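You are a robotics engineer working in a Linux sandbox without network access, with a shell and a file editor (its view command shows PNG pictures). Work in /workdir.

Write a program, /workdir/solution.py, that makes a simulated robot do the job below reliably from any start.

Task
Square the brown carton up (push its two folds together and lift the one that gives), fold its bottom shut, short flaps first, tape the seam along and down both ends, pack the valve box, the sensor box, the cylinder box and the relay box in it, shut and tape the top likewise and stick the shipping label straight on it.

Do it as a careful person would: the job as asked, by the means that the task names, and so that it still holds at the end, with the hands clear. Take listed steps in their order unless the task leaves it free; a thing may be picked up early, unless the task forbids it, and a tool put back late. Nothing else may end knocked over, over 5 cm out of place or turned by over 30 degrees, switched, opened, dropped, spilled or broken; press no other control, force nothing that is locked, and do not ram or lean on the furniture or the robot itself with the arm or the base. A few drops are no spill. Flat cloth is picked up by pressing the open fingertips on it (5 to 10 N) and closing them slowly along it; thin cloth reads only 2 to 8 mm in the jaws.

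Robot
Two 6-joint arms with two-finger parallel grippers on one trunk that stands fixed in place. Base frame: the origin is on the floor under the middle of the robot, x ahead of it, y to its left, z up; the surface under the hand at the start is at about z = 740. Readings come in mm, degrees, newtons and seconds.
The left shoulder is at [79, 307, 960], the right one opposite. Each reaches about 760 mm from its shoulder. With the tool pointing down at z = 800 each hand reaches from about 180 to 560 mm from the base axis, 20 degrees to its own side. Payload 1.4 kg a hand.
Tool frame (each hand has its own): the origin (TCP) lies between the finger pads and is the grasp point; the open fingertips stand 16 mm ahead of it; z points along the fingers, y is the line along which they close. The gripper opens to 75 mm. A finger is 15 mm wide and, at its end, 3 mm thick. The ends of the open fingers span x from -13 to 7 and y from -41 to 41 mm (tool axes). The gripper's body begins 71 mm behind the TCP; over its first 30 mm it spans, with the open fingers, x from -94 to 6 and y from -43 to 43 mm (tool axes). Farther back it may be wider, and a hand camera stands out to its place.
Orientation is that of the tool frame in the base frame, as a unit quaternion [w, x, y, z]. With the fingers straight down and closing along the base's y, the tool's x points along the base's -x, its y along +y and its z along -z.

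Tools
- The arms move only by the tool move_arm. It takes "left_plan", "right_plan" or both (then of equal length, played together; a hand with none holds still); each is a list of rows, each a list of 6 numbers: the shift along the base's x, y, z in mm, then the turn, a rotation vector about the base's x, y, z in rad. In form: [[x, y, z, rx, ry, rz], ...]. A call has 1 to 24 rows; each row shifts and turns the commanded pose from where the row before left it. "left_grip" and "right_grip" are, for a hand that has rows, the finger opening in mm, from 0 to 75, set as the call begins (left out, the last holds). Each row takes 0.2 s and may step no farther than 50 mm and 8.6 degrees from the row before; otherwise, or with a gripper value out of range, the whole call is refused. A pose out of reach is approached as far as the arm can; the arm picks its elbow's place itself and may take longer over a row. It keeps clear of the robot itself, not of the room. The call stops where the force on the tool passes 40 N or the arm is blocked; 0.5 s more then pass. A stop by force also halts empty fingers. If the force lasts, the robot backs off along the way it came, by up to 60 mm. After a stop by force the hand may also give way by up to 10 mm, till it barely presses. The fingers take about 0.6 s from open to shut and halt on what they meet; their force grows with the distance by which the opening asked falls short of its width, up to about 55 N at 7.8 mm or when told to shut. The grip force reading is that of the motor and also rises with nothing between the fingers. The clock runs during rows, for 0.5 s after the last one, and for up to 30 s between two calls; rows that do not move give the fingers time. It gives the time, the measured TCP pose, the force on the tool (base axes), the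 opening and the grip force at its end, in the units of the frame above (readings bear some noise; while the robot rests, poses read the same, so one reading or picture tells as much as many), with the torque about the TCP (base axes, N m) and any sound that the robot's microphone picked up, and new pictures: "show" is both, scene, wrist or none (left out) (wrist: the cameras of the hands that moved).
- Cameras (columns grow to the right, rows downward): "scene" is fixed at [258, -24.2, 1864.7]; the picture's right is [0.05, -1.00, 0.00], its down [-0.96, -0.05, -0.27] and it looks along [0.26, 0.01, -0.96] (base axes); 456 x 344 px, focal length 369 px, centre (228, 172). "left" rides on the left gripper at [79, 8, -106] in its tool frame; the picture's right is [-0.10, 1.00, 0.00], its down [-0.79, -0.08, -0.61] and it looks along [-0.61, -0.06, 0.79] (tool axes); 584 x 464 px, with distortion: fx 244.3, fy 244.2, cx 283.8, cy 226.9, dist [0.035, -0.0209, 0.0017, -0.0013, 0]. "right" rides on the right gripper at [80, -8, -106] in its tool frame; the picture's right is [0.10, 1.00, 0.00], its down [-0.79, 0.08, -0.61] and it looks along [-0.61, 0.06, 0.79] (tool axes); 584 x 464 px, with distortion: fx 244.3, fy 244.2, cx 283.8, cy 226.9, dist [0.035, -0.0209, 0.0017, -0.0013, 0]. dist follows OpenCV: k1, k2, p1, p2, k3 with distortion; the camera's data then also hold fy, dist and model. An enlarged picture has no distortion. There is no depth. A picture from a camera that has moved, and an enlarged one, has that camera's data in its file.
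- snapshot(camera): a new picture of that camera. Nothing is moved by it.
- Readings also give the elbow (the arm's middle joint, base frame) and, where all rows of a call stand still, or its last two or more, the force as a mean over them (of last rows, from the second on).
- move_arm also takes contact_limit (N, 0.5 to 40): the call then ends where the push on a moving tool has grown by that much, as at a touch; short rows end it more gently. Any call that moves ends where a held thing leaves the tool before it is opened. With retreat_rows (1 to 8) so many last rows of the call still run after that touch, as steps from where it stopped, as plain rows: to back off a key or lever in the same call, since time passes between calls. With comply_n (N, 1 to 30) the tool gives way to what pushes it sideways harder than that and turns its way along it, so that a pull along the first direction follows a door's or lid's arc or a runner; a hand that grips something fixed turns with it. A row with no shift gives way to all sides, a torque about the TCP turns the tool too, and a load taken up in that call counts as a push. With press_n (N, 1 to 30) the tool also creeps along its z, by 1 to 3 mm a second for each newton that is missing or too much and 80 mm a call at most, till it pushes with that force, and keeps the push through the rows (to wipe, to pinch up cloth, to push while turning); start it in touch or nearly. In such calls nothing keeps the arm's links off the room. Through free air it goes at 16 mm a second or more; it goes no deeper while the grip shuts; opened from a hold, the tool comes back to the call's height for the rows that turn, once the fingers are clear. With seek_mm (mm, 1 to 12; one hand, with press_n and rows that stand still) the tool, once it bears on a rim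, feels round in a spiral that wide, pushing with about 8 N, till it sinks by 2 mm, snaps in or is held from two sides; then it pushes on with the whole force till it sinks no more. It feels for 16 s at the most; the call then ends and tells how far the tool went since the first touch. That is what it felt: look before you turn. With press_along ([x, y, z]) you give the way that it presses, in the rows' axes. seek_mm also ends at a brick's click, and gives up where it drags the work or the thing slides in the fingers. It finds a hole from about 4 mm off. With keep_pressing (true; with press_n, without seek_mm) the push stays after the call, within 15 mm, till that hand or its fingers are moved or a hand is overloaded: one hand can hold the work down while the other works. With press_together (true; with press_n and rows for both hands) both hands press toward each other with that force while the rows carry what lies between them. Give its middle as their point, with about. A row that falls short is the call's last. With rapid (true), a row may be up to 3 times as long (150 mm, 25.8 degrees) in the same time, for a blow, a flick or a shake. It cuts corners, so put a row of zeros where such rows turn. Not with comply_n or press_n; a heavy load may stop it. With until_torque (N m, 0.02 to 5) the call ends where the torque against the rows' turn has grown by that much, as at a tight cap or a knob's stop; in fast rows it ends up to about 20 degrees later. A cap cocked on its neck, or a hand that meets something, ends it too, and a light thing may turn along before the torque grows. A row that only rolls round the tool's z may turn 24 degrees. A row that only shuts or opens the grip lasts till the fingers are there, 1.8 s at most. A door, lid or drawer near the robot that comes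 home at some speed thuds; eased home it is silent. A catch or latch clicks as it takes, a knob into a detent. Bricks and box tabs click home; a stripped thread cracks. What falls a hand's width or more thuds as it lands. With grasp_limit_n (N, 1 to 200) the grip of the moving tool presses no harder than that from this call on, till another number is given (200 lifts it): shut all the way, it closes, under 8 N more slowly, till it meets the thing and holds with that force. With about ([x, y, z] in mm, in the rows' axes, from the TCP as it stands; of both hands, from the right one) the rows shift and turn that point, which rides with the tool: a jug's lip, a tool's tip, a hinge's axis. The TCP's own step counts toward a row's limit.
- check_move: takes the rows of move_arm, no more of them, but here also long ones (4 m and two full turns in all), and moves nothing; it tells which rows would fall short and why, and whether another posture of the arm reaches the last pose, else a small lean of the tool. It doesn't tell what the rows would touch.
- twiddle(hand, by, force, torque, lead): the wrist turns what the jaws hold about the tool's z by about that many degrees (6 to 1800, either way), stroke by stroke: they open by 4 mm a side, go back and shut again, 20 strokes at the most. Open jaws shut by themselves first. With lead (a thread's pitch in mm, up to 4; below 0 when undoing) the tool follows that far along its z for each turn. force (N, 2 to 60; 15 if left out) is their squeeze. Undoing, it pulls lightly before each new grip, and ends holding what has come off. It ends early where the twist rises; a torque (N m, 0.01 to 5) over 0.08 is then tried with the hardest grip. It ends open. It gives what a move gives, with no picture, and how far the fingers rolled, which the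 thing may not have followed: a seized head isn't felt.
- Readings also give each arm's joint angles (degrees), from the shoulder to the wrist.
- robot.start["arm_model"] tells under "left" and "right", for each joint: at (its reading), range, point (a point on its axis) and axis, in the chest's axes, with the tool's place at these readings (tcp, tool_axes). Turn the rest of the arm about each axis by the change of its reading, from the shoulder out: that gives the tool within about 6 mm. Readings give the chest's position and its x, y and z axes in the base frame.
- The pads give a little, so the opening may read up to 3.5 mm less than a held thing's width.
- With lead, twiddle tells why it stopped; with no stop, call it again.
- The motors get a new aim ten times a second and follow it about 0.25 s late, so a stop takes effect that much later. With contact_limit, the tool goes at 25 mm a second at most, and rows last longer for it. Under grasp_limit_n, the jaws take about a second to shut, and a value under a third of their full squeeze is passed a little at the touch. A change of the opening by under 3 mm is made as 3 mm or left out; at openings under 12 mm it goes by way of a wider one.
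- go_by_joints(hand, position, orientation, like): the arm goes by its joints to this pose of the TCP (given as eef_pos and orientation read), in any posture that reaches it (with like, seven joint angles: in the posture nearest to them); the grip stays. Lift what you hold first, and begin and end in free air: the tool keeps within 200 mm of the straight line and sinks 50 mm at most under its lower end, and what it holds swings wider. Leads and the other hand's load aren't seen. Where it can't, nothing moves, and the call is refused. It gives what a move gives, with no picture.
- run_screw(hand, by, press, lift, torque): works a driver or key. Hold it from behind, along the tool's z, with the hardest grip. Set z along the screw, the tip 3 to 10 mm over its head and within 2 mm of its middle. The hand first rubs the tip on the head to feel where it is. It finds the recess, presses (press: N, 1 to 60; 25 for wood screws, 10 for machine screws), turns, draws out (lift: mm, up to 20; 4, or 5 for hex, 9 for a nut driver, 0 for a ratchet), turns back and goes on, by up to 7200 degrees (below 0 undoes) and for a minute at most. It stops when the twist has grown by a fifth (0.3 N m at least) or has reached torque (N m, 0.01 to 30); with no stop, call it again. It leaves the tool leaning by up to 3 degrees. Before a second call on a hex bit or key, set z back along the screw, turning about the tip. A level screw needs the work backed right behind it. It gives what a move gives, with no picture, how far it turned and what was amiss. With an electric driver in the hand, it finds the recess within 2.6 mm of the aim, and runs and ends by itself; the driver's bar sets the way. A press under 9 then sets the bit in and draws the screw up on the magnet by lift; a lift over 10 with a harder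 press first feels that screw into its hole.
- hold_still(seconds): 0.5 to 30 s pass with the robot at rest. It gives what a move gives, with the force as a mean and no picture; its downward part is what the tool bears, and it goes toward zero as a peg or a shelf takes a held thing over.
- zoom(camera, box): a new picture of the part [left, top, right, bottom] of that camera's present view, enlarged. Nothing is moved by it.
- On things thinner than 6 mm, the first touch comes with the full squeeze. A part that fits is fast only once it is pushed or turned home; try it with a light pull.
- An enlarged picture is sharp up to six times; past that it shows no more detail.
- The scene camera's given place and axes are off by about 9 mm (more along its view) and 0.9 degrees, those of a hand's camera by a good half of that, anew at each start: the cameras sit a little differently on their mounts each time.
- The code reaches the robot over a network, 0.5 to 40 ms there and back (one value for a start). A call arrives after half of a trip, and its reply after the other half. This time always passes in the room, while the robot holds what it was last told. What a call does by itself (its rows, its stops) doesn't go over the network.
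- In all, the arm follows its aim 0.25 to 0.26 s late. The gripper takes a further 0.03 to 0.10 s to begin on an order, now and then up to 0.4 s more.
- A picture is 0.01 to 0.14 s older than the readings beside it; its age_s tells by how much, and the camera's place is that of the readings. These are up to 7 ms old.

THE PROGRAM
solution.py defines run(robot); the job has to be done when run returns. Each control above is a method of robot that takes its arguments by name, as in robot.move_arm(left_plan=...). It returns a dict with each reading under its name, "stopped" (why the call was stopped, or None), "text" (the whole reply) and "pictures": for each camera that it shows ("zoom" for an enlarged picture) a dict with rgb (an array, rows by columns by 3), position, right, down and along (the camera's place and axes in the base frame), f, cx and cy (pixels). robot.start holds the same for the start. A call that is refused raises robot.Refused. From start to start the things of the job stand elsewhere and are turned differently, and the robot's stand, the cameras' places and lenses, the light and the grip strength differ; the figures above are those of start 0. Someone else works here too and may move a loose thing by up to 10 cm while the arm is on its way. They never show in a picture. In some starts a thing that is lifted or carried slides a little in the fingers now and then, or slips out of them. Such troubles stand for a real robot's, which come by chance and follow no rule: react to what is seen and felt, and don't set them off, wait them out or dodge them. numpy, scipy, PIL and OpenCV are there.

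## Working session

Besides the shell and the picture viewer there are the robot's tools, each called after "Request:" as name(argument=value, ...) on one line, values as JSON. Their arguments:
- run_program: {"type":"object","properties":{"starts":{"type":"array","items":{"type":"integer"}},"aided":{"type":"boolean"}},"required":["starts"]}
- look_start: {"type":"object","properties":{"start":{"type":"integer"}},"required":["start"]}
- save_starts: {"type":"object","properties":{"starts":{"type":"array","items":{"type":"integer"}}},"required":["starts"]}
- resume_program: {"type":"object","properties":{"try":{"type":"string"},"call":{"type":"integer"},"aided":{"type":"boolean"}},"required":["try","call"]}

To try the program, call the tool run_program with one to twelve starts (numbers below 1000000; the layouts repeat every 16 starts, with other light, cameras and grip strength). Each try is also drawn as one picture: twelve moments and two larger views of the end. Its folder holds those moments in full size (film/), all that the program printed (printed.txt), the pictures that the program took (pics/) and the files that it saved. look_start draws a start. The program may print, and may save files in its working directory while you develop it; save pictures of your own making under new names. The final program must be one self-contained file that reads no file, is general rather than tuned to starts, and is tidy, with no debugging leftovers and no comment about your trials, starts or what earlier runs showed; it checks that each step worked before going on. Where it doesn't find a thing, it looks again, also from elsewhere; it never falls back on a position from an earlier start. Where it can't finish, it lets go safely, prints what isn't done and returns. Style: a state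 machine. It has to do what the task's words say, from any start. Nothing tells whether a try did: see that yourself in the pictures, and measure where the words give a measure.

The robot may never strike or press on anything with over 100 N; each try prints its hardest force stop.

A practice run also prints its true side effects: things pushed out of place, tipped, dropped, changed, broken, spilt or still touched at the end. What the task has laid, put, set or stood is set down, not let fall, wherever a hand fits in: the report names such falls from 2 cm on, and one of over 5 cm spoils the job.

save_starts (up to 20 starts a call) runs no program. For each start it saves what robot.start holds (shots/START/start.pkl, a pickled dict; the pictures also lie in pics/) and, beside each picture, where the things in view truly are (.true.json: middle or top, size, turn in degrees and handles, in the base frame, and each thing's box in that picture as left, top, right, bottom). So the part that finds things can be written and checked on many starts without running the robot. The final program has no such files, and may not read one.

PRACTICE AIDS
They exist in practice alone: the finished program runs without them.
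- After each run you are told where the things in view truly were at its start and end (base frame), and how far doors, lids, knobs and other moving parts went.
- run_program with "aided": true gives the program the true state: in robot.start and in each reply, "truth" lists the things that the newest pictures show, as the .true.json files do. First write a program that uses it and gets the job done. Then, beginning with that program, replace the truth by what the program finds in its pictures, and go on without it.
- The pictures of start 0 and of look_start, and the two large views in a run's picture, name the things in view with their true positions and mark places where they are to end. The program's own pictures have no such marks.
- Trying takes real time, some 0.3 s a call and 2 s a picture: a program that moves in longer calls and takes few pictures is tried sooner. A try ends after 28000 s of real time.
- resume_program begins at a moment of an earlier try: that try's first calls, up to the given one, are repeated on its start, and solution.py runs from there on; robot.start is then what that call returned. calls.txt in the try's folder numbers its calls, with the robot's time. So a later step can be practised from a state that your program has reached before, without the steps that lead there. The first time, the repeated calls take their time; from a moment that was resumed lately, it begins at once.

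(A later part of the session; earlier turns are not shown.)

```bash
cd /workdir && sed -n 1,340p src/g_job.py
```

```text
from f_eyes import *
# ---------------------------------------------------------------- the job

PARKED = {"left": frame(vec(270, 400, 975), -UP, x=vec(-0.6, 0.8, 0)), "right": frame(vec(130, -600, 975), -UP, x=-AHEAD)}
LOOKOUTS = [(hand, frame(vec(400, y, 1000), toward(-UP, AHEAD, 25), x=-AHEAD)) for hand, y in (("right", -620), ("left", 200), ("right", -220))]
LOOSE = ("carton", *BOXES)
STEPS = ["carton squared", "bottom shut", "bottom taped", "boxes packed", "top shut", "top taped", "tape gun put back", "label stuck on"]


def spots_around(x, y, yaw, xs, ys, yaws, height=0.0, per_degree=2.0):
    """Poses on a grid over the table, each led by its cost, the nearest to the one wished for first."""
    grid = sorted((np.hypot(a - x, b - y) + per_degree * abs(wrap(c - yaw, 360)), a, b, c) for a in xs for b in ys for c in yaws)
    return ((cost / 10, pose(vec(a, b, TABLE + height), rz(rad(c)))) for cost, a, b, c in grid)


def spots_near(T):
    """Poses that still count as that place, each led by its cost."""
    return [(abs(turn) / 2 + norm(shift) / 3, shifted(turned(T, rad(turn) * UP, T[:3, 3]), shift))
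            for turn in (0, 7, -7, 14, -14, 19) for shift in (ZERO, vec(-14, 10, 0), vec(-24, 16, 0))]


def first_spot(spots, good, purpose):
    spot = next((T for _, T in spots if good(T)), None)
    require(spot is not None, f"no room to {purpose}")
    return spot


class Skills:
    """What the states of the job share: getting to things, looking at them, taking them and setting them down."""

    def __init__(self, arms, world, eyes):
        self.arms, self.world, self.eyes = arms, world, eyes
        self.mover = Mover(arms, world)
        self.carton, self.gun, self.label = world.carton, world.gun, world.label
        self.taken_from, self.taken_with, self.chosen = {}, {}, None

    def go(self, goals, grip=None):
        """Takes these hands to their goals, and an idle one out of the way."""
        idle = {h: T for h, T in PARKED.items() if not self.world.held(h) and not self.arms.goal[h].force.any()}
        self.mover.travel({**idle, **goals}, grip)

    def park(self):
        self.go({})

    def find(self, *things):
        """Looks for the things with the hands out of the way, then with the hands' cameras from elsewhere."""
        self.park()
        missing = self.eyes.look(things, everywhere=True)
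        for hand, T in LOOKOUTS:
            if missing and self.mover.can(looking(hand, T), 10):
                self.go({hand: T}, {hand: 75})
                missing = self.eyes.look(missing, [hand], everywhere=True)
        require(not missing, "cannot find the " + " and the ".join(thing.name for thing in missing))

    def approach(self, build, thing, *more, also=()):
        """Brings the hands to the start of a stroke on a thing, looks at it from there and gives the stroke's ways."""
        for _ in range(3):
            stroke = build(thing, *more)
            self.chosen = self.mover.choose(stroke)
            starts = {h: way[0].pose for h, way in stroke.ways(self.chosen).items()}
            self.go(starts, {h: stroke.grip[h] for h in starts if h in stroke.grip})
            require(not self.eyes.look([thing, *also], starts), f"the {thing.name} is not where it was")
            stroke = build(thing, *more)
            ways = stroke.ways(self.chosen)
            moved = max(span(starts[h], ways[h][0].pose, 25, 12) for h in ways)
            if moved < 1 and self.mover.slack(stroke, self.chosen, self.mover.room(stroke)) > -6:
                if moved > 0.25:
                    self.arms.move(piece(ways, 0, 1))
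                return ways
        raise Trouble(f"cannot get ready to {stroke.what}")

    def best_taking(self, thing, offers, need=5.0):
        """The widest spare opening with which the thing can be taken; None if it cannot."""
        return next((spare for spare in (32, 22, 14) if self.mover.can(taking(thing, offers, spare), need)), None)

    def handy(self, thing, offers):
        """Whether the thing can be taken there easily, with the jaws square to it."""
        return self.mover.can(taking(thing, offers)._replace(options=[(*offer, 0, 0) for offer in offers]), 16)

    def take(self, thing, offers):
        ways = self.approach(taking, thing, offers, self.best_taking(thing, offers) or 14)
        hand, grip = self.chosen[:2]
        self.arms.move(piece(ways, 1, 3), mm=18)
        require(-11 < self.arms.grip(hand, 0, thing.squeeze) - thing.width < 13, f"the grip missed the {thing.name}")
        self.taken_from[thing], self.taken_with[thing] = thing.place, inv(grip)
        if not thing.borrowed:
            thing.home, thing.borrowed = thing.place, True
        self.hold(hand, thing, inv(grip))
        self.arms.move(piece(ways, 3), mm=18)
        require(-11 < self.arms.opening(hand) - thing.width < 6, f"the {thing.name} does not sit in the jaws")

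    def hold(self, hand, thing, grasp):
        thing.hand, thing.grasp = hand, grasp
        self.arms.weight[hand] = (thing.weight, apply(grasp, thing.balance))

    def check_hold(self, thing):
        require(span(thing.grasp, self.taken_with[thing], 16, thing.swivel + 3) < 1, f"the {thing.name} has slid in the fingers")

    def let_go(self, thing, spare):
        hand, thing.hand = thing.hand, None
        thing.T = self.arms.now(hand) @ thing.grasp
        self.arms.weight[hand] = (0.0, ZERO)
        self.arms.play({hand: [self.arms.aim(hand)] * 2}, {hand: min(self.arms.opening(hand) + spare, 75)})

    def set_down(self, thing, spots):
        hand = thing.hand
        stroke = setting_down(thing, hand, inv(thing.grasp), spots)
        spot, = self.mover.choose(stroke)
        above, down, off = stroke.ways([spot])[hand]
        self.go({hand: above.pose})
        self.arms.move({hand: [down, Push(down.pose, -(thing.weight + 1) * UP, self.arms.weight[hand][1])]}, mm=14)
        self.let_go(thing, 20)
        thing.T = spot
        thing.borrowed = not thing.at_home
        self.arms.move({hand: off}, mm=22)

    def free_spots(self, thing, spots, zone=(), margin=18.0):
        """Those of the spots that lie on the table, clear of the other things and of the zone."""
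        room, shape = Room(self.world.blocks() + list(zone), ignore=(thing.name, "table")), thing.balls()
        for cost, T in spots:
            if T[0, 3] > self.world.near + 35 and T[1, 3] < self.world.left - 30 and room.gap(moved_balls(T, shape)) > margin:
                yield cost, T

    def round_trips(self, thing, offers, spots):
        """Those of the (cost, hand, grip) that can both take the thing and set it down at one of the spots."""
        return [(cost, hand, grip) for cost, hand, grip in offers if self.mover.can(taking(thing, [(0, hand, grip)], 14), -4)
                and self.mover.can(setting_down(thing, hand, grip, spots), 8)]

    def relocate(self, thing, spots, hands=tuple(SIDE)):
        spots = list(itertools.islice(spots, 70))
        self.take(thing, self.round_trips(thing, [(cost, hand, grip) for hand in hands for cost, grip in grips(thing)], spots))
        self.set_down(thing, spots)

    def put_back(self, thing):
        place = self.taken_from[thing]
        turned_round = [(40, turned(place, rad(turn) * UP, place[:3, 3])) for turn in range(45, 360, 45)]
        self.set_down(thing, [(0, place), *self.free_spots(thing, spots_near(place) + turned_round, margin=2)])

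    def back_off(self):
        """After a mishap: takes all force off the hands, lets go of what they pinch and draws them back."""
        arms = self.arms
        for hand in SIDE:
            arms.ease(hand)
        arms.play({hand: [arms.aim(hand)] for hand in SIDE})
        for hand in SIDE:
            thing, here = self.world.held(hand), arms.aim(hand)
            if thing and arms.opening(hand) < thing.width / 2:
                self.let_go(thing, 30)
                thing.dropped = True
            elif not thing and arms.pinching(hand):
                arms.grip(hand, min(arms.opening(hand) + 35, 75))
            for rise, back in ((60, 30), (30, 30), (30, 0), (0, 30)):
                T = shifted(here, rise * UP - back * here[:3, 2])
                if here[2, 3] < 970 and ik(hand, T)[1] > 0:
                    with contextlib.suppress(Trouble):
                        arms.move({hand: T}, mm=20)
                        break

    def empty_hands(self):
        """Sets what the hands hold down where it came from."""
        for thing in filter(None, map(self.world.held, SIDE)):
            if thing is not self.label:
                self.eyes.look([thing], [thing.hand])
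                self.put_back(thing)


class Job(Skills):
    """The state machine: each state is a method that does one step, checks it and returns the next state."""

    def __init__(self, arms, world, eyes):
        super().__init__(arms, world, eyes)
        self.state, self.end, self.step = self.survey, BOTTOM, None
        self.visits, self.mishaps = Counter(), Counter()
        self.done, self.packed, self.folded, self.creased = set(), [], set(), set()
        self.flat_spot = self.open_spot = self.standing_spot = self.taping_spot = self.packing_spot = None
        self.spot = None  # where the squared carton ought to stand by now

    def run(self):
        shaken = False
        while self.state:
            step = self.step = (self.state.__name__, self.end, len(self.packed))
            self.visits[step] += 1
            try:
                if shaken:
                    self.recover()
                    shaken = False
                if self.visits[step] > 10 or self.mishaps[step] > 4:
                    break
                self.state = self.state()
            except (Trouble, self.arms.robot.Refused) as trouble:
                print(f"{step[0]}: {trouble}")
                self.mishaps[step] += 1
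                shaken = True
                if self.mishaps[step] > 6:
                    break
        self.finish()

    def finish(self):
        """Leaves the hands empty and clear, and tells what is not done."""
        for tidy_up in (self.back_off, self.empty_hands, self.park) if self.state else ():
            with contextlib.suppress(Trouble, self.arms.robot.Refused):
                tidy_up()
        missing = [step for step in STEPS if step not in self.done]
        print("not done: " + ", ".join(missing) if missing else "all done")

    def recover(self):
        """Frees the hands, finds everything afresh and puts the work place in order."""
        self.back_off()
        if self.flat_spot is not None:
            self.eyes.look([self.carton], SIDE, everywhere=True)
        self.park()
        self.empty_hands()
        self.park()
        for hand in SIDE:
            self.arms.start_afresh(hand)
        if self.flat_spot is not None:
            self.eyes.look([self.gun, *self.unpacked()], everywhere=True)
            self.find(self.carton)
        if self.spot is not None:
            self.clear_zone()
            if self.astray(18, 5) and self.mover.can(carrying(self.carton, self.spot, 0), -4):
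                self.carry(self.spot, 0)

    def unpacked(self):
        return [box for box in self.world.boxes if box not in self.packed]

    def astray(self, mm, degrees):
        return span(self.carton.T, self.on_spot(self.spot, self.carton.quarters).T, mm, degrees) > 1

    # ---- getting ready

    def survey(self):
        self.find(self.carton, self.world.feeder, *self.world.boxes)
        require(self.eyes.find_table(), "cannot find the back of the table")
        self.find(self.gun)
        places = range(400, 500, 10), range(-270, -60, 20)
        self.standing_spot = first_spot(spots_around(430, -130, 118, *places, (106, 112, 118)), self.good_for_folding, "fold the flaps")
        self.taping_spot = first_spot(spots_around(455, -150, 128, *places, (125, 128, 131)), self.good_for_taping, "tape the carton")
        self.packing_spot = first_spot(spots_around(440, -230, 112, *places, (104, 112, 120)), self.good_for_packing, "pack the carton")
        folds = range(330, 540, 15), range(-270, 40, 20), range(76, 125, 8)
        self.open_spot = first_spot(spots_around(450, min(self.world.left - 330, -70), 92, *folds), self.good_for_standing, "stand the carton up")
        self.flat_spot = first_spot(spots_around(*self.open_spot[:2, 3], 92, *folds), self.good_for_squaring, "square the carton")
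        return self.slide

    def on_spot(self, spot, quarters):
        carton = self.carton.opened(90)
        return carton.at(carton.resting(spot[:3, 3], heading(spot[:3, 0]), quarters))

    def clear_of_fixtures(self, carton, margin):
        return Room(self.world.blocks(), ignore=("table", *LOOSE)).gap(moved_balls(carton.T, carton.balls())) > margin

    def fits(self, carton):
        return carton.p[0] > self.world.near + 80 and self.clear_of_fixtures(carton, 10)

    def can_fold(self, carton, pair, need):
        carton = carton.at(carton.T)
        carton.set_flaps(SHORT, carton.upper, 94 * (pair == LONG))
        halfway = carton.at(carton.T)
        halfway.set_flaps(["left"], carton.upper, SPRUNG[SHORT])
        turns = [(carton, SIDE)] if pair == LONG else [(carton, ["left"]), (halfway, ["right"])]
        return all(self.mover.can(folding(c, pair, hands), need, LOOSE) for c, hands in turns)

    def can_tape(self, carton, need, ignore=()):
        grasp = inv(taping_grips(self.gun)[0][2])
        strokes = taping(carton, grasp, UP_AND_OVER + OVER_THE_EDGE + DOWN_THE_END + CUT + AWAY + OFF), steadying(carton, grasp)
        return all(self.mover.can(stroke, need, ignore) for stroke in strokes)

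    def good_for_taping(self, spot):
        cartons = [self.on_spot(spot @ pose(R=rz(rad(turn))), quarters) for turn in (-3, 4) for quarters in (0, 2)]
        return (all(self.fits(c) and self.can_tape(c, 7, LOOSE) and self.can_fold(c, LONG, 6) for c in cartons)
                and self.mover.can(carrying(cartons[-1], self.standing_spot, 1), 0, LOOSE))

    def good_for_folding(self, spot, quarters=2):
        carton = self.on_spot(spot, quarters)
        return self.fits(carton) and self.can_fold(carton, SHORT, 8) and all(self.mover.can(creasing(carton, wall), 10, LOOSE) for wall in SHORT)

    def good_for_packing(self, spot):
        return self.good_for_folding(spot, 0) and self.mover.can(carrying(self.on_spot(self.standing_spot, 3), spot, 1), 10, LOOSE)

    def flat_at(self, fold):
        return self.carton.at(fold @ inv(self.carton.fold()) @ self.carton.T)

    def lies_on_table(self, carton):
        return min(apply(carton.T, vec(s, 0, 0))[0] for s in (-200, 200)) > self.world.near + 25

    def good_for_standing(self, fold):
        flat = self.flat_at(fold)
        stroke = squaring(flat, fold)
        return (self.lies_on_table(flat) and all(self.clear_of_fixtures(flat.opened(degrees), 4) for degrees in (100, OVERBENT))
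                and self.mover.can(stroke._replace(make=lambda *option: piece(stroke.make(*option), AT_GOAL)), 10, LOOSE)
                and self.mover.can(standing(flat.opened(90), self.standing_spot), 2, LOOSE))

    def good_for_squaring(self, fold):
        flat = self.flat_at(fold)
        on_the_way = [self.carton.at(blend(self.carton.T, flat.T, t)) for t in (0.35, 0.7, 1)]
        return (self.lies_on_table(flat) and all(self.clear_of_fixtures(c, -4) for c in on_the_way)
                and self.mover.can(squaring(flat, self.open_spot), 10, LOOSE))

    def zone(self):
        """The blocks over the table that the carton and the hands beside it still need."""
        blocks = [("work", spot @ pose(vec(30, 15, 0)), vec(170, 110, 100)) for spot in (self.standing_spot, self.taping_spot, self.packing_spot)]
        if "carton squared" not in self.done:
            blocks += self.mover.low_parts(squaring(self.flat_at(self.flat_spot), self.open_spot), LOOSE)
            folds = [blend(self.carton.fold(), self.flat_spot, t) for t in (0.3, 0.65, 1)] + [self.open_spot]
            blocks += [block for fold in folds for block in self.flat_at(fold).blocks()] + self.flat_at(self.open_spot).opened(OVERBENT + 10).blocks()
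        return blocks

    def box_spots(self, box, zone=()):
        """Free spots for a box, the roomy ones first."""
        for margin in (18, 8):
            spots = spots_around(370, 20, 0, range(250, 680, 22), range(-100, 340, 22), range(0, 360, 30), box.half[2], 0)
            yield from self.free_spots(box, spots, zone, margin)

    def clear_zone(self):
        zone = self.zone()
        for _ in BOXES:
            in_the_way = [box for box in self.unpacked() if Room(zone).gap(moved_balls(box.T, box.balls())) < 3]
            in_the_way.sort(key=lambda box: -box.half[0])
            if in_the_way:
                box = in_the_way[sum(self.mishaps.values()) % len(in_the_way)]
                self.relocate(box, self.box_spots(box, zone))

    def slide(self):
        """Gets the flat carton to where both hands reach its folds; the longer that takes, the less exact it need be."""
        near = span(self.carton.fold(), self.flat_spot, 25, 7) < self.visits[self.step]
        if near and self.lies_on_table(self.carton) and self.mover.can(squaring(self.carton, self.open_spot), ignore=LOOSE):
            self.flat_spot = self.carton.fold()
            self.clear_zone()
            return self.square
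        self.clear_zone()
        goal = self.flat_at(self.flat_spot).T
        self.arms.move(piece(self.approach(sliding, self.carton, goal), 1), mm=14, degrees=3)
        self.carton.T = goal
        self.find(self.carton)
        return self.slide

    # ---- squaring up

    def square(self):
        arms, carton = self.arms, self.carton
```

```bash
cd /workdir && sed -n 341,669p src/g_job.py; cat harness.py stub.py ed.py why.py build.py
```

```text
        if carton.squareness > 79:
            self.done.add("carton squared")
            return self.stand
        if carton.squareness < 4 and not self.mover.can(squaring(carton, self.open_spot), -4):
            return self.slide
        ways = self.feel_for_folds(self.approach(squaring, carton, self.open_spot))
        carton.pushed = True
        arms.move(piece(ways, 2, AT_GOAL), mm=10, degrees=4)
        if norm(arms.tip("left") - arms.tip("right")) > 330:
            arms.move({h: way[2::-1] for h, way in ways.items()}, mm=15)
            raise Trouble("the carton did not give")
        carton.become(self.flat_at(self.open_spot).opened(90))
        arms.move(piece(ways, AT_GOAL, LETTING_BACK), mm=14, degrees=5)
        arms.wait(14.5)  # the folds set slowly
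        arms.move(piece(ways, LETTING_BACK), mm=14, degrees=5)
        self.find(carton)
        return self.square

    def feel_for_folds(self, ways):
        """Sets both hands on the table and pushes the carton against the left one; gives the ways, set right by what was felt."""
        arms, along = self.arms, self.carton.T[:3, 0]
        flat = self.carton.squareness < 4
        down = {"left": ways["left"][1], "right": placed(pose(-4 * flat * UP), ways["right"])[1]}
        arms.move({h: [goal, goal._replace(force=-4 * UP * (flat or h == "left"))] for h, goal in down.items()}, mm=10)
        shift = {"left": BESIDE * along - arms.lag("left")}
        shift["right"] = (shift["left"] @ along) * along + flat * (2 - arms.lag("right")[2]) * UP
        ways = {h: placed(pose(shift[h]), way[:AT_GOAL]) + placed(pose(shift[h] * UP), way[AT_GOAL:]) for h, way in ways.items()}
        arms.move({"right": placed(pose(-BESIDE * along), ways["right"])[1]})
        arms.move(piece(ways, 2, 3), mm=7)
        require(not flat or 360 < (arms.tip("left") - arms.tip("right")) @ along < 398, "the fingers missed the folds")
        return ways

    def stand(self):
        carton = self.carton
        if carton.quarters == 2:
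            self.spot = self.standing_spot
            return self.fold_short_flaps
        require(carton.quarters == 1, "the carton has fallen over")
        ways = self.approach(standing, carton, self.standing_spot)
        self.arms.move(piece(ways, 1, 2), mm=16)
        require(1.5 < self.arms.grip("left", 0) < 6, "the pinch missed the flap")
        self.arms.move(piece(ways, 2, -1), mm=20, degrees=5)
        self.arms.grip("left", 34)
        self.arms.move(piece(ways, -1), mm=18)
        carton.T = self.on_spot(self.standing_spot, 2).T
        self.find(carton)
        return self.stand

    # ---- shutting an end

    def on_flap(self, pair, hand):
        """The angle of this hand's fingertips about its flap's hinge, and their distance from it."""
        hinge, out = hinge_of(pair, hand)
        p = apply(inv(self.carton.lid()), self.arms.tip(hand)) - hinge
        lever = np.hypot(p @ out, p[2])
        return max(deg(np.arctan2(-p @ out, p[2]) + 5 / lever), 0), lever

    def fold(self, pair, hand, final):
        """Flaps differ, the arms are soft and the carton slides, so each push starts from where they have got to."""
        arms, carton, other = self.arms, self.carton, OTHER[hand]
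        arms.move(folding(carton, pair, [hand], TO_THE_FLAP[1:]).ways(self.chosen), mm=10)
        first, sag = carton.at(carton.T), {h: pose(arms.lag(h) * UP) for h in SIDE}
        out = first.lid()[:3, :3] @ hinge_of(pair, other)[1]

        def push(*step):
            arms.move({h: placed(sag[h], folding(c, pair, [hand], [step]).ways(self.chosen)[h]) for h, c in ((hand, carton), (other, first))}, mm=10)
        newtons, got = 3.5, 0
        for _ in range(20):
            aim = min(got + LEAD, final)
            push(aim, newtons)
            carton.T = shifted(first.T, max(-arms.lag(other) @ out, 0) * out)
            got, lever = self.on_flap(pair, hand)
            newtons = np.clip(newtons + 0.1 * (aim - got), 2, 14)
            slipped = lever > FLAP + 8 or max(norm(arms.lag(h)) for h in SIDE) > 40
            if got > final - 9 or slipped:
                break
        if got < final - 22 or slipped:
            arms.move({h: arms.now(h) for h in SIDE})
            arms.move({h: shifted(arms.aim(h), (carton.lid()[2, 3] + FLAP + 12 - arms.tip(h)[2]) * UP) for h in (SIDE if pair == LONG else [hand])}, mm=14)
            carton.set_flaps([carton.wall_at(pair, hand)], self.end, min(got / 2, SPRUNG[pair]))
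            raise Trouble("a flap did not fold")
        push(final, newtons + 1)
        arms.move(folding(carton, pair, [hand], OFF_THE_FLAP).ways(self.chosen), mm=14)
        carton.set_flaps([carton.wall_at(pair, hand)], self.end, SPRUNG[pair])

    def fold_short_flaps(self):
        for hand in SIDE:
            if hand not in self.folded:
                self.approach(folding, self.carton, SHORT, [hand])
                self.fold(SHORT, hand, 112)
                self.folded.add(hand)
        return self.crease

    def crease(self):
        """A short flap springs back too far for the long ones to pass, unless it is once pinched flat against its wall.

        The last pinch also draws the carton to where it is taped.
        """
        arms, carton = self.arms, self.carton
        wall = "right" if "left" in self.creased else "left"
        for box in self.packed:
            if in_the_sweep(box, wall) > -3:
                self.nudge(box, -SIDE[wall] * min(in_the_sweep(box, wall) + 10, 32))
                return self.crease
        way = self.approach(creasing, carton, wall)["right"]
        arms.move({"right": way[1:]}, mm=12)
        pinched = arms.grip("right", 0)
        flat = 4.5 < pinched < 12
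        if flat and wall == "right":
            self.spot = self.taping_spot
            goal = self.on_spot(self.spot @ pose(R=rz(rad(0 if self.packed else -5))), carton.quarters).T  # the flap kicks an empty carton round
            way, carton.T = placed(goal @ inv(carton.T), way), goal
            arms.move({"right": way[-1]}, mm=10, degrees=3)
        elif flat:
            arms.wait(2)
        arms.grip("right", 60)
        arms.move({"right": way[2::-1]}, mm=22)
        if pinched < 4.5 and self.mishaps[self.step] % 2:
            self.folded.discard(wall)
            self.state = self.fold_short_flaps
        require(flat, f"the {wall} flap was not pinched flat")
        carton.set_flaps([wall], self.end, 94)
        self.creased.add(wall)
        return self.crease if wall == "left" else self.fold_long_flaps

    def nudge(self, box, distance):
        ways = self.approach(nudging, self.carton, box, distance)
        self.arms.move(piece(ways, 1, 4), mm=20)
        before = self.arms.tip("right")
        self.arms.move(piece(ways, 4, 7), mm=8)
        box.stowed = shifted(box.stowed, ((self.arms.tip("right") - before) @ self.carton.T[:3, 0]) * ALONG)
        self.arms.move(piece(ways, 7), mm=25)
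        self.look_inside()

    def fold_long_flaps(self):
        self.approach(folding, self.carton, LONG, SIDE)
        self.fold(LONG, "left", 94)
        self.arms.move(folding(self.carton, LONG, SIDE, TO_THE_FLAP[:1]).ways(self.chosen), mm=20)
        self.fold(LONG, "right", 94)
        self.find(self.carton)
        self.done.add("top shut" if self.end == TOP else "bottom shut")
        return self.fetch_gun

    # ---- taping

    def fetch_gun(self):
        gun = self.gun
        require(self.can_tape(self.carton, 0), "the carton stands badly for taping")
        offers = self.round_trips(gun, taping_grips(gun), spots_near(gun.place))
        if self.best_taking(gun, offers):
            self.take(gun, offers)
            return self.tape
        spots = spots_around(450, -560, 30, range(390, 570, 20), range(min(int(gun.p[1]), -560), -440, 20), (10, 20, 30, 40), gun.p[2] - TABLE)
        free = self.free_spots(gun, spots, self.zone(), 45)
        self.relocate(gun, (spot for spot in free if self.handy(gun.at(spot[1]), taping_grips(gun))), ["right"])
        return self.fetch_gun

    def roll(self, moments, mm=12, trim=ZERO):
        """Drives the gun through these moments; tells whether its roller got there."""
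        self.arms.move({"right": placed(pose(trim), taping(self.carton, self.gun.grasp, moments).ways()["right"])}, mm=mm, degrees=4)
        return norm(self.arms.lag("right") - trim) < 28

    def steer(self, moments):
        """Rolls along the seam, aiming off by what the soft arm falls short; gives that trim."""
        trim = ZERO
        for moment in moments:
            require(self.roll([moment], 10, trim), "the roller left the seam")
            trim = np.clip(0.3 * trim + 0.7 * self.arms.lag("right"), -12, 12) * (1, 1, 0)
        return trim

    def hold_flaps_shut(self):
        """Gives the way by which the left hand then comes off them."""
        arms, carton = self.arms, self.carton
        above, halfway, shut = self.approach(holding_shut, carton)["left"]
        if carton.flap("front", self.end) < 72:
            arms.move({"left": halfway}, mm=12)
        else:
            arms.move({"left": shut.pose}, mm=18, grip={"left": 30})
        arms.move({"left": shut}, mm=10, grip={"left": 30})
        arms.wait()
        if abs(arms.lag("left")[2]) > 15 or arms.opening("left") > 34:
            self.state = self.fold_long_flaps
            raise Trouble("the flaps do not shut")
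        carton.set_flaps(LONG, self.end, 90)
        return [shut.pose, shifted(above.pose, 60 * carton.T[:3, 0])]

    def tape(self):
        arms, carton, gun = self.arms, self.carton, self.gun
        if not gun.hand:
            return self.fetch_gun
        off_the_flaps = self.hold_flaps_shut()
        self.mover.travel({"right": taping(carton, gun.grasp, UP_AND_OVER).ways()["right"][0].pose})
        require(not self.eyes.look([carton, gun], SIDE), "lost sight of the tape gun or the carton")
        self.check_hold(gun)
        self.roll(UP_AND_OVER[:1])
        require(self.roll(UP_AND_OVER[1:], 9) and "rip" in arms.heard, "no tape came off the roll")
        self.steer(TO_THE_MIDDLE)
        carton.taped |= {self.end}
        arms.move({"left": off_the_flaps}, mm=25)
        self.mover.travel({"left": PARKED["left"]})
        self.roll(LEAN_FORWARD)
        self.eyes.look([carton, gun], ["right"])
        trim = self.steer(ON_TO_THE_END)
        steady = self.approach(lambda carton: steadying(carton, gun.grasp), carton, also=[gun])["left"]
        arms.move({"left": steady[1:]}, mm=15)
        self.roll(OVER_THE_EDGE, 7, trim)
        for farther in (6, 12, 18):
            if arms.lag("right")[2] < -8:  # the roller still sits on the edge
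                self.roll(OVER_THE_EDGE[1:], 7, trim + farther * carton.T[:3, 0])
        went_down = self.roll(DOWN_THE_END, 7)
        self.roll(CUT + AWAY, 12)
        arms.move({"left": steady[1::-1]}, mm=20)
        self.mover.travel({"left": PARKED["left"]})
        self.roll(OFF, 25)
        require(went_down, "the tape did not go down the second end")
        return self.check_tape

    def check_tape(self):
        """Tapes anew unless tape shows along the seam and down both ends; if only an end stays in doubt, it goes on at last."""
        carton = self.carton
        if self.gun.hand:
            self.put_back(self.gun)
        strokes = {hand: viewing_end(carton, hand) for hand in SIDE}
        self.go({hand: stroke.ways(self.mover.choose(stroke))[hand][0].pose for hand, stroke in strokes.items()}, dict.fromkeys(SIDE, 75))
        require(not self.eyes.look([carton], SIDE), "the carton is not where it was")
        if self.eyes.tape_on_seam() and all(map(self.eyes.tape_on_end, SIDE)):
            self.done.add("top taped" if self.end == TOP else "bottom taped")
        elif not self.eyes.tape_on_seam() or self.visits[self.step] < 2:
            return self.fetch_gun
        return self.return_gun if self.end == TOP else self.turn_over

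    def return_gun(self):
        self.find(self.gun)
        if not self.gun.at_home:
            self.relocate(self.gun, spots_near(self.gun.home), ["right"])
            return self.return_gun
        self.done.add("tape gun put back")
        return self.peel_label

    # ---- packing

    def carry(self, spot, roll):
        carton = self.carton
        ways = self.approach(carrying, carton, spot, roll)
        self.arms.move(piece(ways, 1, 3), mm=12)
        apart = (self.arms.tip("left") - self.arms.tip("right")) @ carton.T[:3, 0]
        require(abs(apart - 2 * END) < 22, "the hands missed the carton's ends")
        self.arms.move(piece(ways, 3), mm=16, degrees=7.6)
        self.spot, carton.T = spot, self.on_spot(spot, carton.quarters + roll).T
        require(not self.eyes.look([carton], SIDE), "the carton did not come along")

    def turn_over(self):
        if self.carton.quarters == 0:
            self.end, self.folded, self.creased = TOP, set(), set()
            return self.pack
        self.carry(self.packing_spot if self.carton.quarters == 3 else self.standing_spot, 1)
        return self.turn_over

    def pack(self):
        box = next((box for box in self.world.boxes if box not in self.packed), None)
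        if not box:
            self.done.add("boxes packed")
            return self.fold_short_flaps
        offers = packing_grips(box)
        if not self.best_taking(box, offers):
            self.relocate(box, (spot for spot in self.box_spots(box) if self.handy(box.at(spot[1]), offers)))
            return self.pack
        self.take(box, offers)
        ways = self.approach(packing, self.carton, box, also=[box])
        self.check_hold(box)
        self.arms.move(piece(ways, 1, 3), mm=22)
        self.arms.move(piece(ways, 3, -3), mm=10)
        require(abs(self.arms.lag("right")[2]) < 14, f"the {box.name} does not go down")
        self.let_go(box, 10)
        box.T, box.stowed = None, inv(self.carton.lid()) @ pose(box.p, rz(box.yaw))
        box.stowed[2, 3] = BERTHS[box.name].floor + box.height
        self.packed.append(box)
        self.arms.move(piece(ways, -3), mm=22)
        if box in self.look_inside() and not self.eyes.look([box], everywhere=True) and norm(box.p - self.carton.p) > 110:
            self.packed.remove(box)
        else:
            box.T = None
        return self.pack

    def look_inside(self):
        """Sees where the packed boxes lie, with the right hand over them; gives those that do not show."""
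        self.arms.grip("right", 75)
        require(not self.eyes.look([self.carton], ["right"]), "the carton is not where it was")
        return [box for box in self.packed if not self.eyes.find_packed(box)]

    # ---- labelling

    def peel_label(self):
        label, feeder = self.label, self.world.feeder
        if label.hand:
            return self.stick_label
        ways = self.approach(peeling, feeder, self.carton)
        self.arms.move(piece(ways, 1, 2), mm=10)
        self.arms.grip("left", 0)
        label.T, feeder.loaded = feeder.T @ feeder.offered(), False
        self.hold("left", label, inv(self.arms.now("left")) @ label.T @ turned(pose(), rad(self.chosen[0] + 10) * LEFTWARD, LABEL_PINCH))
        self.arms.move(piece(ways, 2, 4), mm=8)
        return self.stick_label

    def stick_label(self):
        label, arms = self.label, self.arms
        if self.eyes.look([label], ["left"]):
            self.let_go(label, 30)
            label.T, self.world.feeder.loaded, self.state = None, True, self.peel_label
            raise Trouble("the label did not come along")
        ways = self.approach(labelling, self.carton, label, also=[label])
        arms.move(piece(ways, 1, 5), mm=10)
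        self.let_go(label, 12)
        label.T, self.state = self.carton.lid() @ LABEL_PLACE, self.check_label
        arms.move(piece(ways, 5, 7), mm=10)
        arms.move({"right": ways["right"][7:]}, mm=16)
        return self.check_label

    def check_label(self):
        self.find(self.carton)
        require(not self.eyes.look([self.label]), "the label is not on the carton")
        require(abs(wrap(self.label.yaw - self.carton.yaw, np.pi)) < rad(8), "the label is askew")
        self.done.add("label stuck on")
        return None


def run(robot):
    arms, world = Arms(robot), World()
    Job(arms, world, Eyes(robot, arms, world)).run()
"""dev harness: logging, recording, resuming"""
import sys,os,pickle,time,glob,traceback,io; sys.path[:0]=['/workdir/src','/workdir']
import g_job as J
from g_job import *
from truth import *
import facts
_log=None
def log(*a,**k):
    global _log
    _log=_log or open('log.txt','a',buffering=1); print(*a,file=_log)
STD=('taken','time','left_','right_','chest','left joints allow','right joints allow','stops so far')
class Spy:
    def __init__(s,robot):
        s.r=robot; s.start=robot.start; s.Refused=robot.Refused; s.n=0; s.truth={}; s.ever={}; s.job=None; s.npic=0; s.rec=open('rec.pkl','wb'); s.take(robot.start)
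    def take(s,r):
        if r.get('truth'): s.truth={t['name']:t for t in r['truth']}; s.ever.update(s.truth); s.since={**getattr(s,'since',{}),**s.truth}
    def __getattr__(s,name):
        if name.startswith('__') or name=='since': raise AttributeError(name)
        f=getattr(s.r,name)
        def g(**k):
            r=f(**k); s.n+=1
            if name not in ('zoom','snapshot'): s.since={}
            s.take(r)
            ex=[l for l in r['text'].split('\n') if not l.startswith(STD) and 'times; it has' not in l and l.strip()]
            if ex: log(f'   [{s.n}] !{name}:',' | '.join(ex))
            for c,p in (r.get('pictures') or {}).items():
                s.npic+=1; s.dump('pic',dict(call=name,args=k,key=c,pic={**p,'rgb':cv2.imencode('.png',p['rgb'])[1].tobytes()}))
            return r
        return g
    def dump(s,kind,d): pickle.dump((kind,s.n,d),s.rec); s.rec.flush()
class LogArms(Arms):
    def play(s,paths,*a,**k):
        try: Arms.play(s,paths,*a,**k)
        finally:
            f=sys._getframe(1)
            while f.f_code.co_name in('move','drive','travel','go','roll','steer'): f=f.f_back
            w=s.robot.job.world; c=true_carton(s.robot.truth,w.carton) if s.robot.truth else None; t=say(c); same=t==getattr(s,'_t','?'); s._t=t
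            x=''
            if w.gun.hand and c and 'red tape gun' in s.robot.truth and 'right' in paths:
                g=w.gun.at(s.now('right')@w.gun.grasp); L=inv(c.lid()); x=f' roller goal{apply(inv(w.carton.lid())@s.aim("right")@w.gun.grasp,ROLLER).round()} true{apply(L@true_thing(s.robot.truth,g).T,ROLLER).round()}'
            if f.f_code.co_name=='push':
                v=f.f_back.f_locals; x=' N%.1f got%.0f lever%.0f'%(v['newtons'],*s.robot.job.on_flap(v['pair'],v['hand']))
            log(f'   [{s.robot.n}] {f.f_code.co_name} t{s.reply["time"]:.0f}',*[f"{h[0].upper()} lag{s.lag(h).round()} F{s.exerted(h,s.goal[h].at).round()} g{s.opening(h)}" for h in paths],x,'' if same else '| '+t)
class P(pickle.Pickler):
    def persistent_id(s,o): return 'robot' if isinstance(o,Spy) else None
    def reducer_override(s,o):
        if isinstance(o,View): return (object.__new__,(View,),{**{k:v for k,v in vars(o).items() if k not in('rgb','maps','light','blank')},'light':Shape(o.light.shape)})
        return NotImplemented
class Shape:
    def __init__(s,shape): s.shape=shape
def freeze(o): b=io.BytesIO(); P(b).dump((o,dict(BASE))); return b.getvalue()
def thaw(b,robot):
    u=pickle.Unpickler(io.BytesIO(b)); u.persistent_load=lambda i:robot; o,base=u.load(); BASE.update(base); return o
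def records(f):
    with open(f,'rb') as h:
        while True:
            try: yield pickle.load(h)
            except Exception: return
def watch(E):
    look=E.look
    def logged(s,things,hands=(),*a,**k):
        R=s.robot; things=list(things); t0=time.process_time(); R.dump('look',dict(job=freeze(R.job),things=[t.name for t in things],hands=list(hands),a=a,k=k,state=R.job.state.__name__))
        out=look(s,things,hands,*a,**k); R.dump('seen',dict(truth=R.since,reply={k:v for k,v in s.arms.reply.items() if k!='pictures'}))
        log(f'   [{R.n}] look',''.join(h[0] for h in hands),f'cpu{time.process_time()-t0:.1f}',*[f'{t.name} {say(t)}'+(' MISSING' if t in out else '')+(f' err {wrong(t,true_thing(R.since,t))}' if R.since and t.T is not None else '')+' %d/%d;'%s.tally.get(t.name,(0,0)) for t in things])
        return out
    E.look=logged
    fit,search=E.fit,E.search
    def fit2(s,*a,**k):
        out=fit(s,*a,**k)
        if out and not k: log('      refuted',*[t.name+' %d/%d'%s.tally[t.name] for t in out])
        return out
    def search2(s,t,*a):
        out=search(s,t,*a); log(f'      search {t.name} {s.score:.2f} {say(t) if out else None}'); return out
    E.fit,E.search=fit2,search2
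    fp=E.find_packed
    def fp2(s,b):
        out=fp(s,b); t=s.robot.truth.get(b.name); log(f'      packed {b.name} {out} {b.stowed[:3,3].round()}',t and f"true {apply(inv(s.world.carton.lid()),t['centre']).round()} y{wrap(t['yaw']-deg(s.world.carton.yaw),180):.0f} tilt{t['tilt']}"); return out
    E.find_packed=fp2
    sh=E.share
    def sh2(s,c,col,p):
        out=sh(s,c,col,p)
        if col=='orange': log(f'      tape {c} {out:.2f}')
        return out
    E.share=sh2
    rc=E.reconsider
    def rc2(s,t,*a):
        was=say(t); g=s.agreement[t]; rc(s,t,*a); log(f'      reconsider {t.name} {g:.2f}', 'same' if say(t)==was else f'{was} -> {say(t)}',getattr(t,'half',''))
    E.reconsider=rc2
def upgrade(j):
    if not hasattr(j,'taken_with'):
        j.taken_with={t:t.grasp for t in j.world.things}; j.carton.taped=frozenset([-1] if 'bottom taped' in j.done else [])
        for t in j.world.things: t.dropped=t.borrowed=False; t.home=None
        j.gun.home=j.gun_home; j.packed=list(j.world.boxes) if 'boxes packed' in j.done else j.packed
        for b in j.packed: b.T=None
class Stop(Exception): pass
def frozen(run,call,kind='state',robot=None):
    d=[d for k,n,d in records(glob.glob(f'/workdir/runs/{run}/rec.pkl')[0]) if k==kind and n<=call][-1]; return thaw(d['job'],robot)
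def stepwise(job,say,rows=2):
    """from now on plays a few rows at a time and logs say()"""
    A=job.arms
    def play(s,paths,*a,**k):
        n=max(map(len,paths.values()))
        if k.get('rapid'): return Arms.play(s,paths,*a,**k)
        for i in range(0,n,rows): Arms.play(s,{h:p[i:i+rows] or p[-1:] for h,p in paths.items()},*a,**k); log(f'   [{s.robot.n}]',say())
    LogArms.play=play
def play(robot,resume=None,until=None,mishaps=99,then=None,first=None):
    """resume=(try, call); until=(state name, end)"""
    R=Spy(robot); E=J.Eyes; watch(E); t0=time.time()
    def said(*a): log('!!',*a); print(*a)
    J.print=said
    def wrap_state(name,f):
        def g(s):
            R.dump('state',dict(job=freeze(s),state=name)); log(f'== [{R.n}] {name} t{s.arms.reply["time"]:.0f} wall{time.time()-t0:.0f} pics{R.npic}')
            if until in((name,s.end),name) or sum(s.mishaps.values())-m0>=mishaps: raise Stop
            return f(s)
        g.__name__=name; return g
    import inspect,re
    for name in set(re.findall(r'self\.(\w+)(?![\w(.\[])',''.join(l for l in inspect.getsourcelines(Job)[0] if ' return ' in l),re.M))|{'survey','turn_over'}:
        if callable(getattr(Job,name,None)): setattr(Job,name,wrap_state(name,getattr(Job,name)))
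    if resume:
        d=[d for kind,n,d in records(glob.glob(f'/workdir/runs/{resume[0]}*/rec.pkl')[0]) if kind=='state' and n==resume[1]][0]
        job=thaw(d['job'],R); R.n=resume[1]; upgrade(job)
    else:
        arms,world=LogArms(R),World(); job=Job(arms,world,E(R,arms,world))
    R.job=job; m0=sum(job.mishaps.values())
    try:
        if first: first(job)
        job.run()
    except Stop:
        if then: then(job)
    except Exception: log(traceback.format_exc()); print('CRASH')
    log(f'== [{R.n}] end t{job.arms.reply["time"]:.0f} wall{time.time()-t0:.0f} pics{R.npic}')
def trace(job,state,rows=2):
    """stepwise log of the fingertips in the true carton's frame for the slow moves"""
    A=job.arms; w=job.world
    def tell():
        R=A.robot; R.snapshot(camera='scene'); c=true_carton(R.truth,w.carton)
        if not c: return '?'
        L=inv(c.lid()); B=inv(w.carton.lid()); r=B[:3,:3]
        return ' '.join(f'{h[0].upper()} at{apply(L,A.tip(h)).round()} lag{(r@A.lag(h)).round()} F{(r@A.exerted(h)).round()}' for h in SIDE)+f' C{apply(B,c.lid()[:3,3]).round()} '+say(c).split(') ')[1]
    stepwise(job,tell,rows)
def ends(job,name):
    """enlarged pictures of the carton's ends from the hands' cameras, and from above"""
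    A=job.arms; R=A.robot; c=job.carton; ims=[]
    for h in SIDE:
        v=job.eyes.hand_view(h); job.eyes.place([v]); p,d=v.project(apply(c.lid(),vec(SIDE[h]*END,0,-50))); r=100*v.f[0]/d
        try: ims.append(R.zoom(camera=h,box=[int(x) for x in np.clip([p[0]-1.25*r,p[1]-r,p[0]+1.25*r,p[1]+r],0,[584,464]*2)])['pictures']['zoom']['rgb'])
        except Exception as e: log('zoom',h,p,e)
    p,d=job.eyes.overview.project(c.p); ims.append(R.zoom(camera='scene',box=[int(x) for x in (p[0]-80,p[1]-60,p[0]+80,p[1]+60)])['pictures']['zoom']['rgb'])
    cv2.imwrite(name+'.png',np.hstack([cv2.resize(i,(400,310),interpolation=cv2.INTER_AREA) for i in ims])[...,::-1])
def at(run,state,nth=0):
    import re
    n=int(re.findall(r'== \[(\d+)\] %s '%state,open(f'/workdir/runs/{run}/log.txt').read())[nth]); return frozen(run,n)
import sys; sys.path.insert(0,'/workdir')
from harness import play
def run(robot): play(robot,mishaps=4)
"""helpers for editing the sources"""
import re,glob
def _f(n): return glob.glob(f'/workdir/src/{n}_*.py')[0] if len(n)==1 else n
def rep(n,a,b):
    f=_f(n); s=open(f).read(); assert s.count(a)==1,(s.count(a),a); open(f,'w').write(s.replace(a,b))
def fun(n,new,name=None,after=None):
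    """replace (or add after another) a function / method / class"""
    f=_f(n); s=open(f).read(); new=new.strip('\n')
    name=name or re.search(r'(?:def|class) (\w+)',new).group(1); key=after or name
    ind=re.match(' *',new).group(0) if new else ' *'
    ms=list(re.finditer(rf'^({ind})(?:def|class) {key}\b.*\n',s,re.M)); assert len(ms)==1,(key,len(ms)); m=ms[0]; ind=m.group(1)
    e=m.end()+re.match(rf'(?:\n*{ind} +\S.*\n)*',s[m.end():]).end(); gap='\n' if ind else '\n\n'
    s=s[:e]+gap+new+'\n'+s[e:] if after else (s[:m.start()]+new+'\n'+s[e:] if new else s[:m.start()-len(gap)]+s[e:])
    open(f,'w').write(s)
from dry import *
def limit(j,st,ignore=LOOSE):
    """best slack of a stroke and what limits it"""
    room=j.mover.room(st,ignore); b=-1e9; bo=None
    for _,*o in st.options:
        s=j.mover.slack(st,o,room,b)
        if s>b: b,bo=s,o
    W=st.ways(bo); c=[]
    for k in range(max(map(len,W.values()))):
        both=[]
        for h,w in W.items():
            q,m=ik(h,w[min(k,len(w)-1)].pose); c.append((2*deg(m),f'{h[0]}{k}:J{np.minimum(q-Q_LOW,Q_HIGH-q).argmin()+1 if np.minimum(q-Q_LOW,Q_HIGH-q).min()<=m+1e-6 else "reach"}'))
            B=st.balls(h,q); both.append(B); g=block_gaps(room.poses,room.halves,B); g[room.touched,:18]=np.inf; i,n=np.unravel_index(g.argmin(),g.shape); c.append((g.min(),f'{h[0]}{k}:b{n}-{room.names[i]}'))
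        both+=list(st.rest)
        if len(both)==2:
            a,d=both; g=norm(a[:,None,:3]-d[None,:,:3],axis=2)-a[:,None,3]-d[None,:,3]-10; i,n=np.unravel_index(g.argmin(),g.shape); c.append((g.min(),f'{k}:b{i}-b{n}'))
    return f'{b:.0f}({min(c)[1]})'
def job(n):
    w=world(n); A=FakeArms(); A.world=w; return Job(A,w,FakeEyes(w,A))
S=lambda x,y,a: pose(vec(x,y,740),rz(rad(a)))
"""joins the sources into one file: build.py [name]"""
import glob,re,sys
parts=[re.sub(r'^from [a-z]_\w+ import \*\n','',open(f).read()).strip('\n') for f in sorted(glob.glob('/workdir/src/?_*.py'))]
s='\n\n\n'.join(parts)+'\n'
s=re.sub(r'^ +self\.(tally|score) = .*\n','',s,flags=re.M)
s,n=re.subn(r'    def exerted\(.*\n(?:        .*\n)+\n','',s); assert n==1
open('/workdir/'+(sys.argv[1] if len(sys.argv)>1 else 'solution.py'),'w').write(s); compile(s,'s','exec'); print(s.count('\n'),'lines')
```

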